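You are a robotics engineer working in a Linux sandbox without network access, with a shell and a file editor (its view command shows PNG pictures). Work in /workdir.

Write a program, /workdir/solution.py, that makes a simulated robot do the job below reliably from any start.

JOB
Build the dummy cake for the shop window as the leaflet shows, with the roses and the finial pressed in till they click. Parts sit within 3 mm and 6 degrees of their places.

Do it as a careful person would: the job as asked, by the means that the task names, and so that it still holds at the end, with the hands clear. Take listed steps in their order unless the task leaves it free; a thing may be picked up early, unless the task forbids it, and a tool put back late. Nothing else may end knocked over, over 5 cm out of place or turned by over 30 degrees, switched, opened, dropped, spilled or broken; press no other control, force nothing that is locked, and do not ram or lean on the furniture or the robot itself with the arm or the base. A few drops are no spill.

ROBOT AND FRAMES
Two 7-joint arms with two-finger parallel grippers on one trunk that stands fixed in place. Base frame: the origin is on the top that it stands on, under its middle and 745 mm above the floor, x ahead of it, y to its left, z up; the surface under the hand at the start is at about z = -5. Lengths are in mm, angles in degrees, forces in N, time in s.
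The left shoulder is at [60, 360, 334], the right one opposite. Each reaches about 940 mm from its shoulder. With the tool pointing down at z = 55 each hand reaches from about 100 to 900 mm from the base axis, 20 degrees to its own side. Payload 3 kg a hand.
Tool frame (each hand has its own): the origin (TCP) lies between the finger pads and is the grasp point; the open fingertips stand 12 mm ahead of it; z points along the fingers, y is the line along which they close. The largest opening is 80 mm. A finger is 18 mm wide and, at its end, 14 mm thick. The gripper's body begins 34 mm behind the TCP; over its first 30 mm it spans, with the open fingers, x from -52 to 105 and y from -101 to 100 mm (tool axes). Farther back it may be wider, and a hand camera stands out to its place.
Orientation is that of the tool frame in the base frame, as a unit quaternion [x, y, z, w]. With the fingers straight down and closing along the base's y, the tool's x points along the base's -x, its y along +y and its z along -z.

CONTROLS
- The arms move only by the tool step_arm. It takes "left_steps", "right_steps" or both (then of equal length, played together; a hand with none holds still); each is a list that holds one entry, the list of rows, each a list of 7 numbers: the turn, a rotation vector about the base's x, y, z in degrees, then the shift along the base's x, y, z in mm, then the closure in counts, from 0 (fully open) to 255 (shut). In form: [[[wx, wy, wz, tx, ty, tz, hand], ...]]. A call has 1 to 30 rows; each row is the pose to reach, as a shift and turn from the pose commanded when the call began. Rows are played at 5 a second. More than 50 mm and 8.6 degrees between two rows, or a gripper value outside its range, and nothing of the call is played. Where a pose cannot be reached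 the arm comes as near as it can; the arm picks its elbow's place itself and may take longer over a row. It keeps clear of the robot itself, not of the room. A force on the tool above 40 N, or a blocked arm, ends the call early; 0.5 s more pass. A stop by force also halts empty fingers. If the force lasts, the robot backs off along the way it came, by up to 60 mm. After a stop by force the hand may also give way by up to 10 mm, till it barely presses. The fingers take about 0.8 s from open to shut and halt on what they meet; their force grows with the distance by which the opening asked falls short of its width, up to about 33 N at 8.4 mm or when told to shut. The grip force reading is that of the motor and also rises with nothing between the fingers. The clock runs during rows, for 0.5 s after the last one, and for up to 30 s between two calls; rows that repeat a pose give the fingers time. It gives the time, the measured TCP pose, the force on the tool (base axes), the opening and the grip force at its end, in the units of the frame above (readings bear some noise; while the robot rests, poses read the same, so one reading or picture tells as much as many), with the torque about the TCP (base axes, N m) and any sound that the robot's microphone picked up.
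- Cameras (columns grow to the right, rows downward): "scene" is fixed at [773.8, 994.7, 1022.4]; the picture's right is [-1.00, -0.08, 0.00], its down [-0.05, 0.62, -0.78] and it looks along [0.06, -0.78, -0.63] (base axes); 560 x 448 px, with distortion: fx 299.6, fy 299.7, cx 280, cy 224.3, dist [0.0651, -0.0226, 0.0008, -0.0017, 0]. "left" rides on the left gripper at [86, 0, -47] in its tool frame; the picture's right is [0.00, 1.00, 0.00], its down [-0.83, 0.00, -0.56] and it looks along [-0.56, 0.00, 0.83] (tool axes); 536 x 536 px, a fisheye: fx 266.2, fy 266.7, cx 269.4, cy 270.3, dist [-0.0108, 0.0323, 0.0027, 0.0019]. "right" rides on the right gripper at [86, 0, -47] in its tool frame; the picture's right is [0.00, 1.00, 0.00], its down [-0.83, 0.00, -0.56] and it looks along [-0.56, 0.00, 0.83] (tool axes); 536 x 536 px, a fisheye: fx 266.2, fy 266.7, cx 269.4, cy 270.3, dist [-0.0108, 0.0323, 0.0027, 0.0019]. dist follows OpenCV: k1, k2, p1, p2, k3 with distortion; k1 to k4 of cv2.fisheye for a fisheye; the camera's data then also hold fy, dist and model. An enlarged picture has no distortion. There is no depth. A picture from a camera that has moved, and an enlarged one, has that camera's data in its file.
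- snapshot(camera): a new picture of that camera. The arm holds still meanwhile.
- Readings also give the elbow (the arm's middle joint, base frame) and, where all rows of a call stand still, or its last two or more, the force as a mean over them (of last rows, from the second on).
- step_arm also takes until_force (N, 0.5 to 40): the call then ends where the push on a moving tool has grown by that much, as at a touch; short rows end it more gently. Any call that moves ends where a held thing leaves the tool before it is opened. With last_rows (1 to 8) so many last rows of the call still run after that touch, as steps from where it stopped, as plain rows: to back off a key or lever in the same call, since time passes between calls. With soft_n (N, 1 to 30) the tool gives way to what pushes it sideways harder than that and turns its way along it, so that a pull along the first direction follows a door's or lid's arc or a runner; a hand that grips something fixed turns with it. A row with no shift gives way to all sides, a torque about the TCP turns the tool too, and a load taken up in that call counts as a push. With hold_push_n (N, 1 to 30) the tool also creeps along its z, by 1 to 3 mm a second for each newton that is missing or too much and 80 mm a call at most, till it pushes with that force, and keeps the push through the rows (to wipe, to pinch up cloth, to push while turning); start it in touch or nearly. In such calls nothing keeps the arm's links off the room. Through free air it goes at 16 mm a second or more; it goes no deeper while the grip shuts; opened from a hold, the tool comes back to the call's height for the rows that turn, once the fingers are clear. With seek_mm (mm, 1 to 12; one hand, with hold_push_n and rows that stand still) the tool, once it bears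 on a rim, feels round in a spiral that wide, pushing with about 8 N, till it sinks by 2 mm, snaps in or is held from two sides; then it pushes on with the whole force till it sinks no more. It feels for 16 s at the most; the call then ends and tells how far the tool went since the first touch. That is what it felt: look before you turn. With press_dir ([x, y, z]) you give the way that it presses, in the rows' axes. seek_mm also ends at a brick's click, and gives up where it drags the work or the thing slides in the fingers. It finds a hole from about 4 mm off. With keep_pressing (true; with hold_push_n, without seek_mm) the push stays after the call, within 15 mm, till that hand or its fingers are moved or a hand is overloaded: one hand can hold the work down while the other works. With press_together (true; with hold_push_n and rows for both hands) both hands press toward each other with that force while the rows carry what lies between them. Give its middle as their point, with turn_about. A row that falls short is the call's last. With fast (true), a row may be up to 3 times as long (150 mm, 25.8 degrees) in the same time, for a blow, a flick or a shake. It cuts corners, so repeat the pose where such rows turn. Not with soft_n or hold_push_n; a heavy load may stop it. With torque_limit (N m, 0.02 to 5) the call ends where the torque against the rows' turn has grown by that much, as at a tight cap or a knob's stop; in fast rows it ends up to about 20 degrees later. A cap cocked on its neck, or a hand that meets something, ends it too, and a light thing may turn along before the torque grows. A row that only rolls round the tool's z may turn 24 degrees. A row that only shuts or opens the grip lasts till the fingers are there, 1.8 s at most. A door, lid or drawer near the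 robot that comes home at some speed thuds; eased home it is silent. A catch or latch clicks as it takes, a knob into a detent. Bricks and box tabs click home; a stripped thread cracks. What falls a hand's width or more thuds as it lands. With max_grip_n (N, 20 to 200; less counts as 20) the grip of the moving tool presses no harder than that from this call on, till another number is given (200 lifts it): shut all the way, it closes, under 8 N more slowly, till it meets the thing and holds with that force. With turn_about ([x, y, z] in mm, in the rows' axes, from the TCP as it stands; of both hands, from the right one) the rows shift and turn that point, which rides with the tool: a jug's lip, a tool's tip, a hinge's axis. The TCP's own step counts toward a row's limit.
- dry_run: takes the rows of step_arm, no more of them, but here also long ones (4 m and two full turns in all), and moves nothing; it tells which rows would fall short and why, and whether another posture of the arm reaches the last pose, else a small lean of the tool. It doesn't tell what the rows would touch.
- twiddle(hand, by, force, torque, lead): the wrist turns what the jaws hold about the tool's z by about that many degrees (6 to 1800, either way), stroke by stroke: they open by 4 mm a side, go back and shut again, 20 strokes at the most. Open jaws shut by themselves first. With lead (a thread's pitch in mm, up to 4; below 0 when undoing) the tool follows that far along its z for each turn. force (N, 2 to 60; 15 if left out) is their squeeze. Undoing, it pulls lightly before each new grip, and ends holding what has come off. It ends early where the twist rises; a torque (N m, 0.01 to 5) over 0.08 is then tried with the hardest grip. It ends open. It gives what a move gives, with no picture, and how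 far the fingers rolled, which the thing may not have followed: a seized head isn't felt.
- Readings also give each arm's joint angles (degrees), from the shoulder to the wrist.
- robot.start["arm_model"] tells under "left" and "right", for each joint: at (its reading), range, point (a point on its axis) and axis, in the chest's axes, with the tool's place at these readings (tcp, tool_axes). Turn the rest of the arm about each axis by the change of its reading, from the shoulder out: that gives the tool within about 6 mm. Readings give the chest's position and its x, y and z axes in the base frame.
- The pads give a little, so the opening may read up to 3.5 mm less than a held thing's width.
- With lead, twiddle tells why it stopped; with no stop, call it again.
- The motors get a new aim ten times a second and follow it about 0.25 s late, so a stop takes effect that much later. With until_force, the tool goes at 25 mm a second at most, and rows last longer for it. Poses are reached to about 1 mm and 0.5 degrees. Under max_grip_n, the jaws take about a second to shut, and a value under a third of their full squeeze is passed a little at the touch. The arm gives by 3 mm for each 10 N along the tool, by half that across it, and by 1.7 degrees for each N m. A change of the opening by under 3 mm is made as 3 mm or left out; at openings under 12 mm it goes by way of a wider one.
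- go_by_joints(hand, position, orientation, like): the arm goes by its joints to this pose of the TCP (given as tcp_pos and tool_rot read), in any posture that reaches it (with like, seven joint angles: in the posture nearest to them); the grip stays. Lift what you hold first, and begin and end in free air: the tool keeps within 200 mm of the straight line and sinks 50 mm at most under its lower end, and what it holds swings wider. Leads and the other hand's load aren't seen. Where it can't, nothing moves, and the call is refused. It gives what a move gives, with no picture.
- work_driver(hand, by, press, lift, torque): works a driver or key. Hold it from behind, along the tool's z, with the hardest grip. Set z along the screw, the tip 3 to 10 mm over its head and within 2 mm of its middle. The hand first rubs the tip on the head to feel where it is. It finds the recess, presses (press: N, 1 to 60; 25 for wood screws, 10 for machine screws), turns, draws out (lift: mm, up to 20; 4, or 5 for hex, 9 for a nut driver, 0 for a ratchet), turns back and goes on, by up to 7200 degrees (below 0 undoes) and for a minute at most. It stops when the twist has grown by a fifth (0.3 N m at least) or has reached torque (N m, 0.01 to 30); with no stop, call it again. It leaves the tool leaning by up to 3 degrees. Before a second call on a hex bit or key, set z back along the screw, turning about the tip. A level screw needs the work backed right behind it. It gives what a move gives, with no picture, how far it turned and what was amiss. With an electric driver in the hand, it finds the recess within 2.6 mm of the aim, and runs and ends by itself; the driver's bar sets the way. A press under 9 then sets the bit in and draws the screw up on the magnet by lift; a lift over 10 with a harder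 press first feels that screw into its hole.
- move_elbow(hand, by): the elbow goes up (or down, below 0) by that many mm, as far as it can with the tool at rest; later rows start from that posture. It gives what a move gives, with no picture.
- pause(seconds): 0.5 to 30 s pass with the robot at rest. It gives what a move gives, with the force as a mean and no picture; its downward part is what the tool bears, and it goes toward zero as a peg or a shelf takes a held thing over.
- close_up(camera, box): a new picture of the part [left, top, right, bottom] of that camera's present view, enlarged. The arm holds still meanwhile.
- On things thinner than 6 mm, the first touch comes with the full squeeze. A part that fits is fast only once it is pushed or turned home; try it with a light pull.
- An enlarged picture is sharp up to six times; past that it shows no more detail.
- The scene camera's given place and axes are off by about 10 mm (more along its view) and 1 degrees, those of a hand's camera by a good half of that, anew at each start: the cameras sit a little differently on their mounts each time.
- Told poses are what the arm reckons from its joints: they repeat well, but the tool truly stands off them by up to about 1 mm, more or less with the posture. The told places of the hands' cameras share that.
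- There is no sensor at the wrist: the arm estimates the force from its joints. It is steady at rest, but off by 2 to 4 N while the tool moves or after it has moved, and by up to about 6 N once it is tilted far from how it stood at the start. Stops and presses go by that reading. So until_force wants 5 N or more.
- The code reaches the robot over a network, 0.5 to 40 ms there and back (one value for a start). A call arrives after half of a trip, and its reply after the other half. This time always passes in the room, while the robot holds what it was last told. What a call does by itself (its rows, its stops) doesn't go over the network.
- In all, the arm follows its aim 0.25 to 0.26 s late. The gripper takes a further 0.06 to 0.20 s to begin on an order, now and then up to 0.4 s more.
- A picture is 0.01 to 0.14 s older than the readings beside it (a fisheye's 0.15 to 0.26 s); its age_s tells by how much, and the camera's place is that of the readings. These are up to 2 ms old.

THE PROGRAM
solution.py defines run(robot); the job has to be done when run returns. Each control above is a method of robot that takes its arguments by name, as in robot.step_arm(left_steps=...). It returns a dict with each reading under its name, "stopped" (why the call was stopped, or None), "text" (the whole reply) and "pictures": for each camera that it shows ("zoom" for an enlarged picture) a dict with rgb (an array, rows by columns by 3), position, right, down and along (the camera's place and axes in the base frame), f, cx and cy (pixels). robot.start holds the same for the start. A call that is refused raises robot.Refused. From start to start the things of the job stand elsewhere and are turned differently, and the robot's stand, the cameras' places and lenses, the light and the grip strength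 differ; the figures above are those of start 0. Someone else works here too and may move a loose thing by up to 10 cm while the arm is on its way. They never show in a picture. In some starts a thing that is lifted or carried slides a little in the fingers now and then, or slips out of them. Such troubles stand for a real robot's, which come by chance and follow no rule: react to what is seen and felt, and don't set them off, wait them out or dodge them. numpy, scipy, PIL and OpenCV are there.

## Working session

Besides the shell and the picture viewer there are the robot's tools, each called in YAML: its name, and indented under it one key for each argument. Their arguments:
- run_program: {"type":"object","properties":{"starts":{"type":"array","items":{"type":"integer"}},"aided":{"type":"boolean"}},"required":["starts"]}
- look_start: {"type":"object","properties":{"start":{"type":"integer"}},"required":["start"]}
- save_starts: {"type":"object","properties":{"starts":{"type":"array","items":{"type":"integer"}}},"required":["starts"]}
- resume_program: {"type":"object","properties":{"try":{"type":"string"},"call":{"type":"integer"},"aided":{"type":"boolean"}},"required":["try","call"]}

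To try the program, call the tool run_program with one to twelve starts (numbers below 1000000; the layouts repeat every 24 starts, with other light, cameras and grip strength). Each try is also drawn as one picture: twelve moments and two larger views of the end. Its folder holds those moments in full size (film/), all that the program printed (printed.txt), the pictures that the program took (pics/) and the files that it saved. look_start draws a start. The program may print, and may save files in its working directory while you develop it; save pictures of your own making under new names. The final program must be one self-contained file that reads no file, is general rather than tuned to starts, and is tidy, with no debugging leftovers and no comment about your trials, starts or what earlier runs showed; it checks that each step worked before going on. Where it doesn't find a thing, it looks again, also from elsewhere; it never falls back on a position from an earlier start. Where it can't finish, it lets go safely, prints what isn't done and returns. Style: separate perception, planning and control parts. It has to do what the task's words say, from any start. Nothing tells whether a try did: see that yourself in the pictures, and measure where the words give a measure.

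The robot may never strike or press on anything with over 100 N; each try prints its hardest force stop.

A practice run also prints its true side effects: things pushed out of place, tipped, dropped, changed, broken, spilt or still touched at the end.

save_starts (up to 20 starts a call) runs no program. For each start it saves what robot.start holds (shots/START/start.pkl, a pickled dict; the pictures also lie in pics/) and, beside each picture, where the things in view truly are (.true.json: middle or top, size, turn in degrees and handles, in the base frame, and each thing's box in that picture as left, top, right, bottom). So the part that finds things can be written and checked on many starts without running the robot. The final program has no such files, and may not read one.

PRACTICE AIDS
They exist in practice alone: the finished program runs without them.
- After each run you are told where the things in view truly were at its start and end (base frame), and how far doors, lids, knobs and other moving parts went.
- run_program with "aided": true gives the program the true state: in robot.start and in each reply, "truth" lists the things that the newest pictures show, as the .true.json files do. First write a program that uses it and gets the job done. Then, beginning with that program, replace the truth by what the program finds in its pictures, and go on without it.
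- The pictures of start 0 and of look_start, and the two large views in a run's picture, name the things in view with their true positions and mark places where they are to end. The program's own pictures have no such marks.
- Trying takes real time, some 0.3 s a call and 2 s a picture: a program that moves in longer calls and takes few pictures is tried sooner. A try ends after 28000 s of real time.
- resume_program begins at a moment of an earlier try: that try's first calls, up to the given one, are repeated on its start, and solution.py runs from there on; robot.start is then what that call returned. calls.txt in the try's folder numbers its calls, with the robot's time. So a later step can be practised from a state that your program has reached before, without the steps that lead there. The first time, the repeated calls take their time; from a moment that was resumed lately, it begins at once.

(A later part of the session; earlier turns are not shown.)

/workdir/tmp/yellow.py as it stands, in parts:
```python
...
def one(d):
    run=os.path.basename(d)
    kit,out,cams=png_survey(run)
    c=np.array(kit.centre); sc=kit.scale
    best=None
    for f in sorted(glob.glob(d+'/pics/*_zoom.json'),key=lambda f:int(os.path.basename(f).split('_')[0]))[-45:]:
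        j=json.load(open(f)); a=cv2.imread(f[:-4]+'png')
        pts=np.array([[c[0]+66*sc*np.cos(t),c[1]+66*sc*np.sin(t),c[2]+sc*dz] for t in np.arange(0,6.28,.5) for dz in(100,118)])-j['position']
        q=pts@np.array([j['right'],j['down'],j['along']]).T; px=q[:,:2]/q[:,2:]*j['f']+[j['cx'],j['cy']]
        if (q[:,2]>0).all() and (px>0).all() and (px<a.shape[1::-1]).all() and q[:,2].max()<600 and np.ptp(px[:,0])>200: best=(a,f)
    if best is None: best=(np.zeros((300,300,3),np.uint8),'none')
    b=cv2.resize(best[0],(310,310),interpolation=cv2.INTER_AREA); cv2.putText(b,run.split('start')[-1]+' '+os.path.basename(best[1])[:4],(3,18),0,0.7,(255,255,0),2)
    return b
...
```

View /workdir/tmp/a.png

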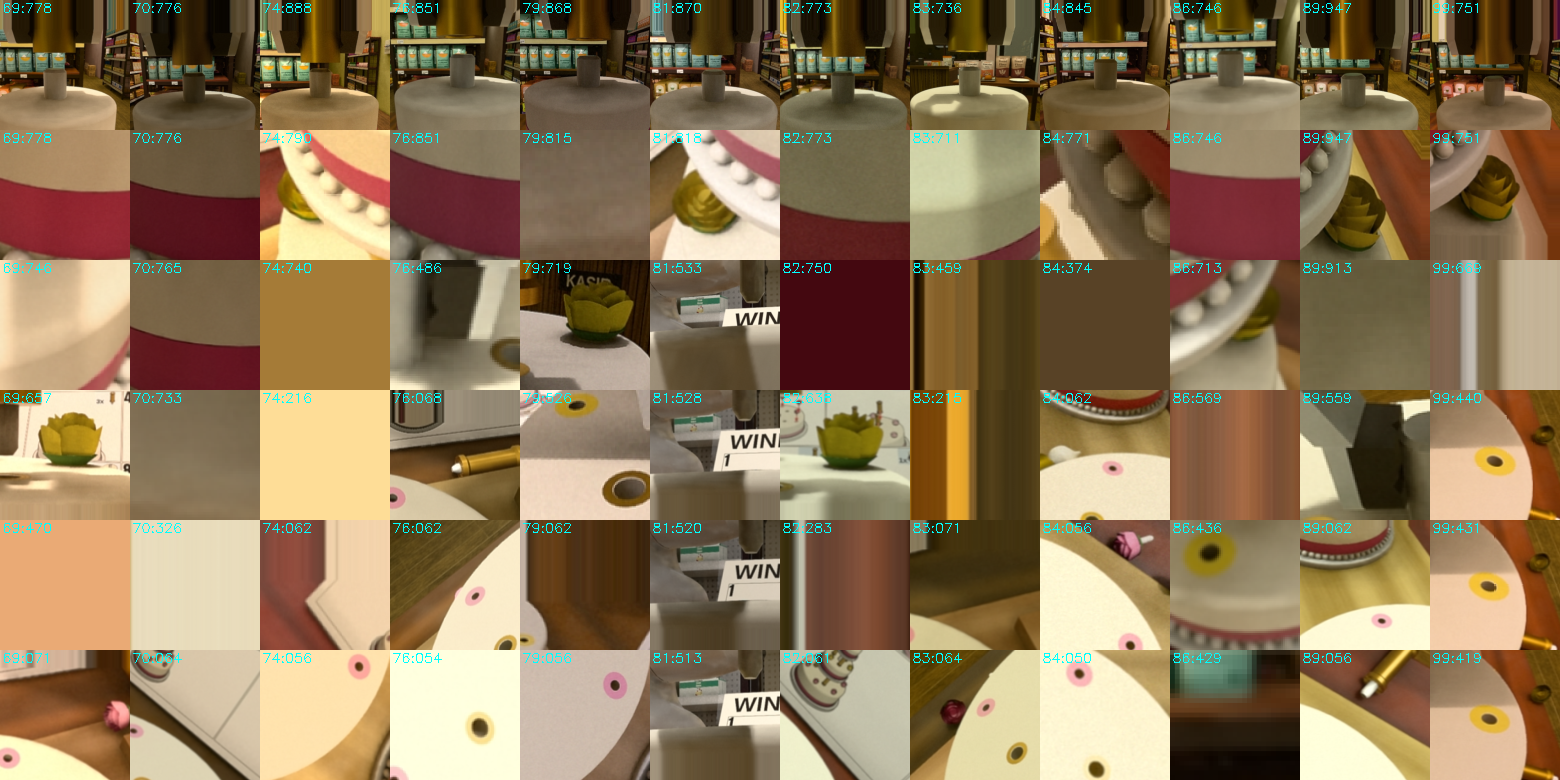

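View /workdir/runs/026_start99/film.png

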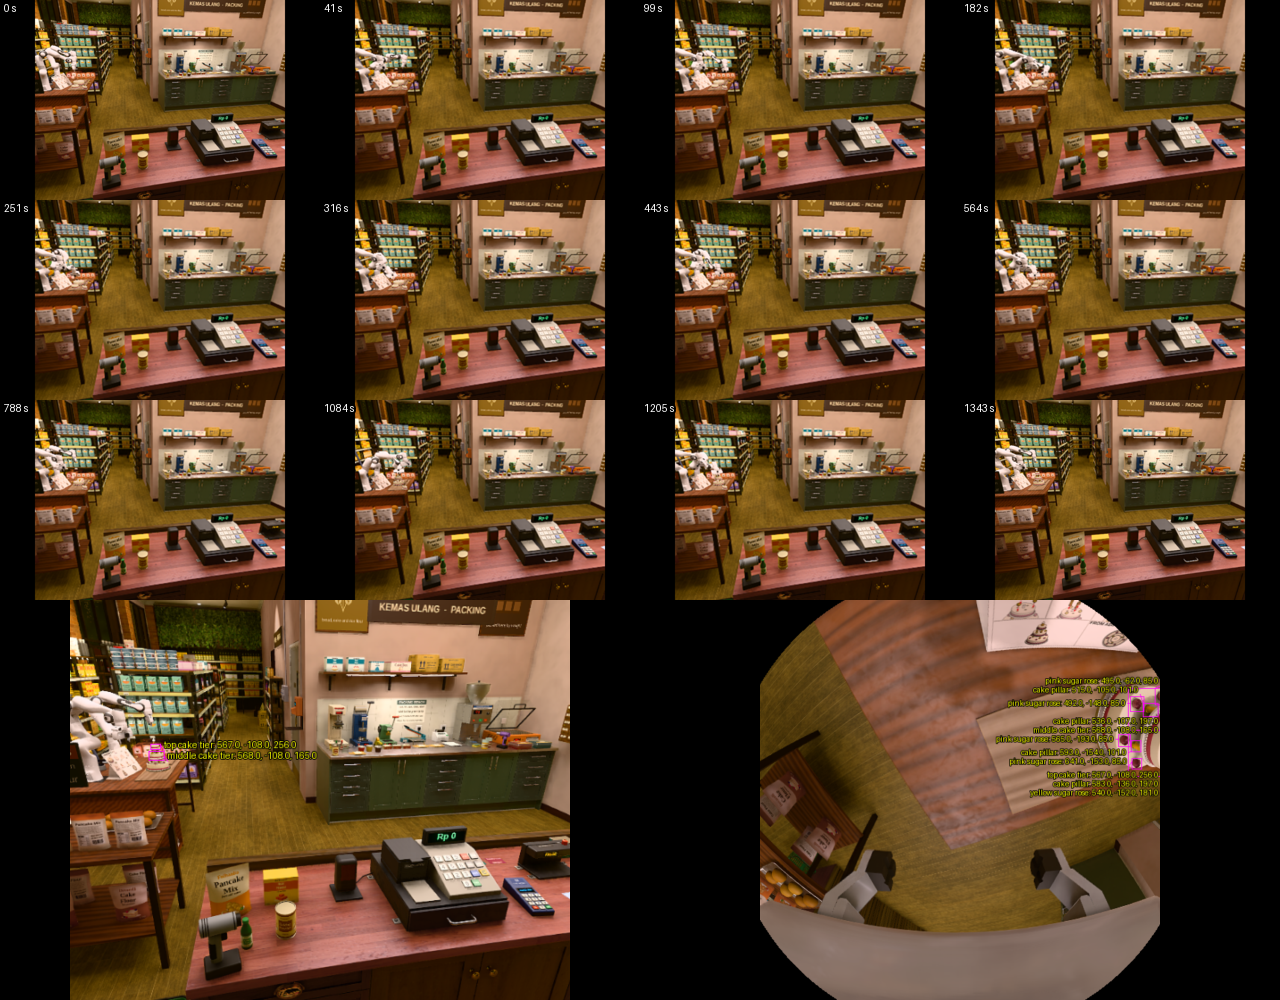

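```bash
cd /workdir && sed -e 's/66\*sc/50*sc/g' -e 's/\[-45:\]/[-70:]/' -e 's/>200/>150/' -e 's/in(100,118)/in(108,118)/' -e "s/_\*')/_start[78][64]')/" tmp/yellow.py > tmp/yellow2.py && python3 tmp/yellow2.py 026 && python3 - <<'E'
import cv2,glob,numpy as np
top=cv2.imread('/workdir/tmp/a.png')[:,:1240]
row=[]
for s,(x,y) in (99,(96,168)),(69,(432,202)),(81,(414,220)),(89,(438,208)):
    a=cv2.imread(sorted(glob.glob(f'/workdir/runs/026_start{s}/film/*'))[-1])
    b=cv2.resize(a[y-31:y+31,x-31:x+31],(310,310),interpolation=cv2.INTER_CUBIC); cv2.putText(b,f'{s} end',(3,18),0,0.7,(255,255,0),2); row.append(b)
cv2.imwrite('/workdir/tmp/b.png',np.vstack([top,np.hstack(row)]))
E
grep -n "clicks" solution.py; cmp solution.py runs/026_start99/solution.py && echo same
```

```text
1269:    clicks: bool = False
1275:    return [Place(Part(shape, mouth - shape.seat * Z, Z), shape.seat, [Part(mark, mouth, Z)], clicks=shape.is_rose)
1288:                 tier.shape.length - tier.shape.seat, [tier], clicks=True)
1660:        self.robot, self.readings, self.clicks = robot, robot.start, 0
1669:        self.clicks += any(line.startswith("heard") and ("snap" in line or "click" in line)
1774:        """Presses down harder and harder, giving way sideways, till something clicks."""
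1775:        start, rest, clicks = self.aim, self.force, self.link.clicks
1778:            if self.link.clicks > clicks or push[2] > most:
2121:            if not place.clicks and self.is_home(self.see_placed(move.arm.other, place), place):
2168:        clicks = self.link.clicks
2178:        if place.clicks and self.link.clicks == clicks:
2186:        return place.clicks and self.link.clicks > clicks
2226:            if not place.clicks and self.is_home(seen, place):
2232:        if not self.press_from_above(seen, 30 if place.clicks else 8):
2239:        arm, clicks = move.arm, self.link.clicks
2246:        return self.link.clicks > clicks
same
```

View /workdir/tmp/b.png

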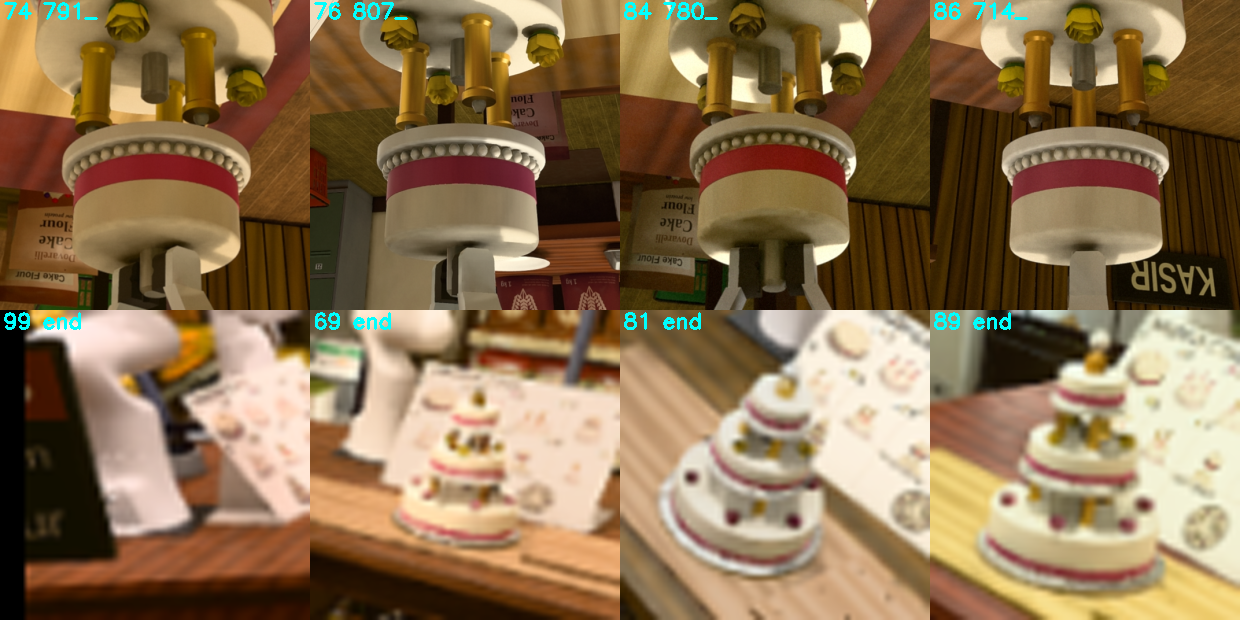

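```bash
cd /workdir && python3 - <<'E'
import cv2,glob,numpy as np
F=sorted(glob.glob('/workdir/runs/026_start99/film/*'))
cv2.imwrite('/workdir/tmp/b.png',np.hstack([cv2.resize(cv2.imread(f)[120:195,120:195],(450,450),interpolation=cv2.INTER_CUBIC) for f in (F[0],F[-1])]))
E
```

```text
(no output)
```

View /workdir/tmp/b.png

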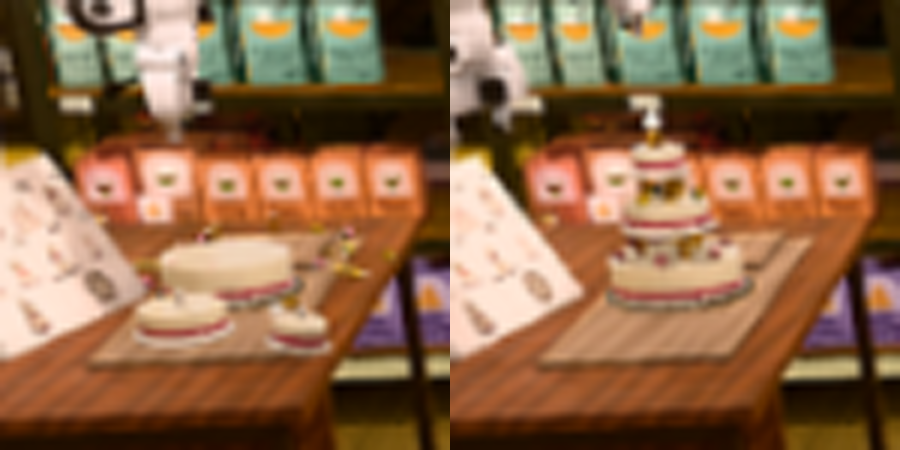

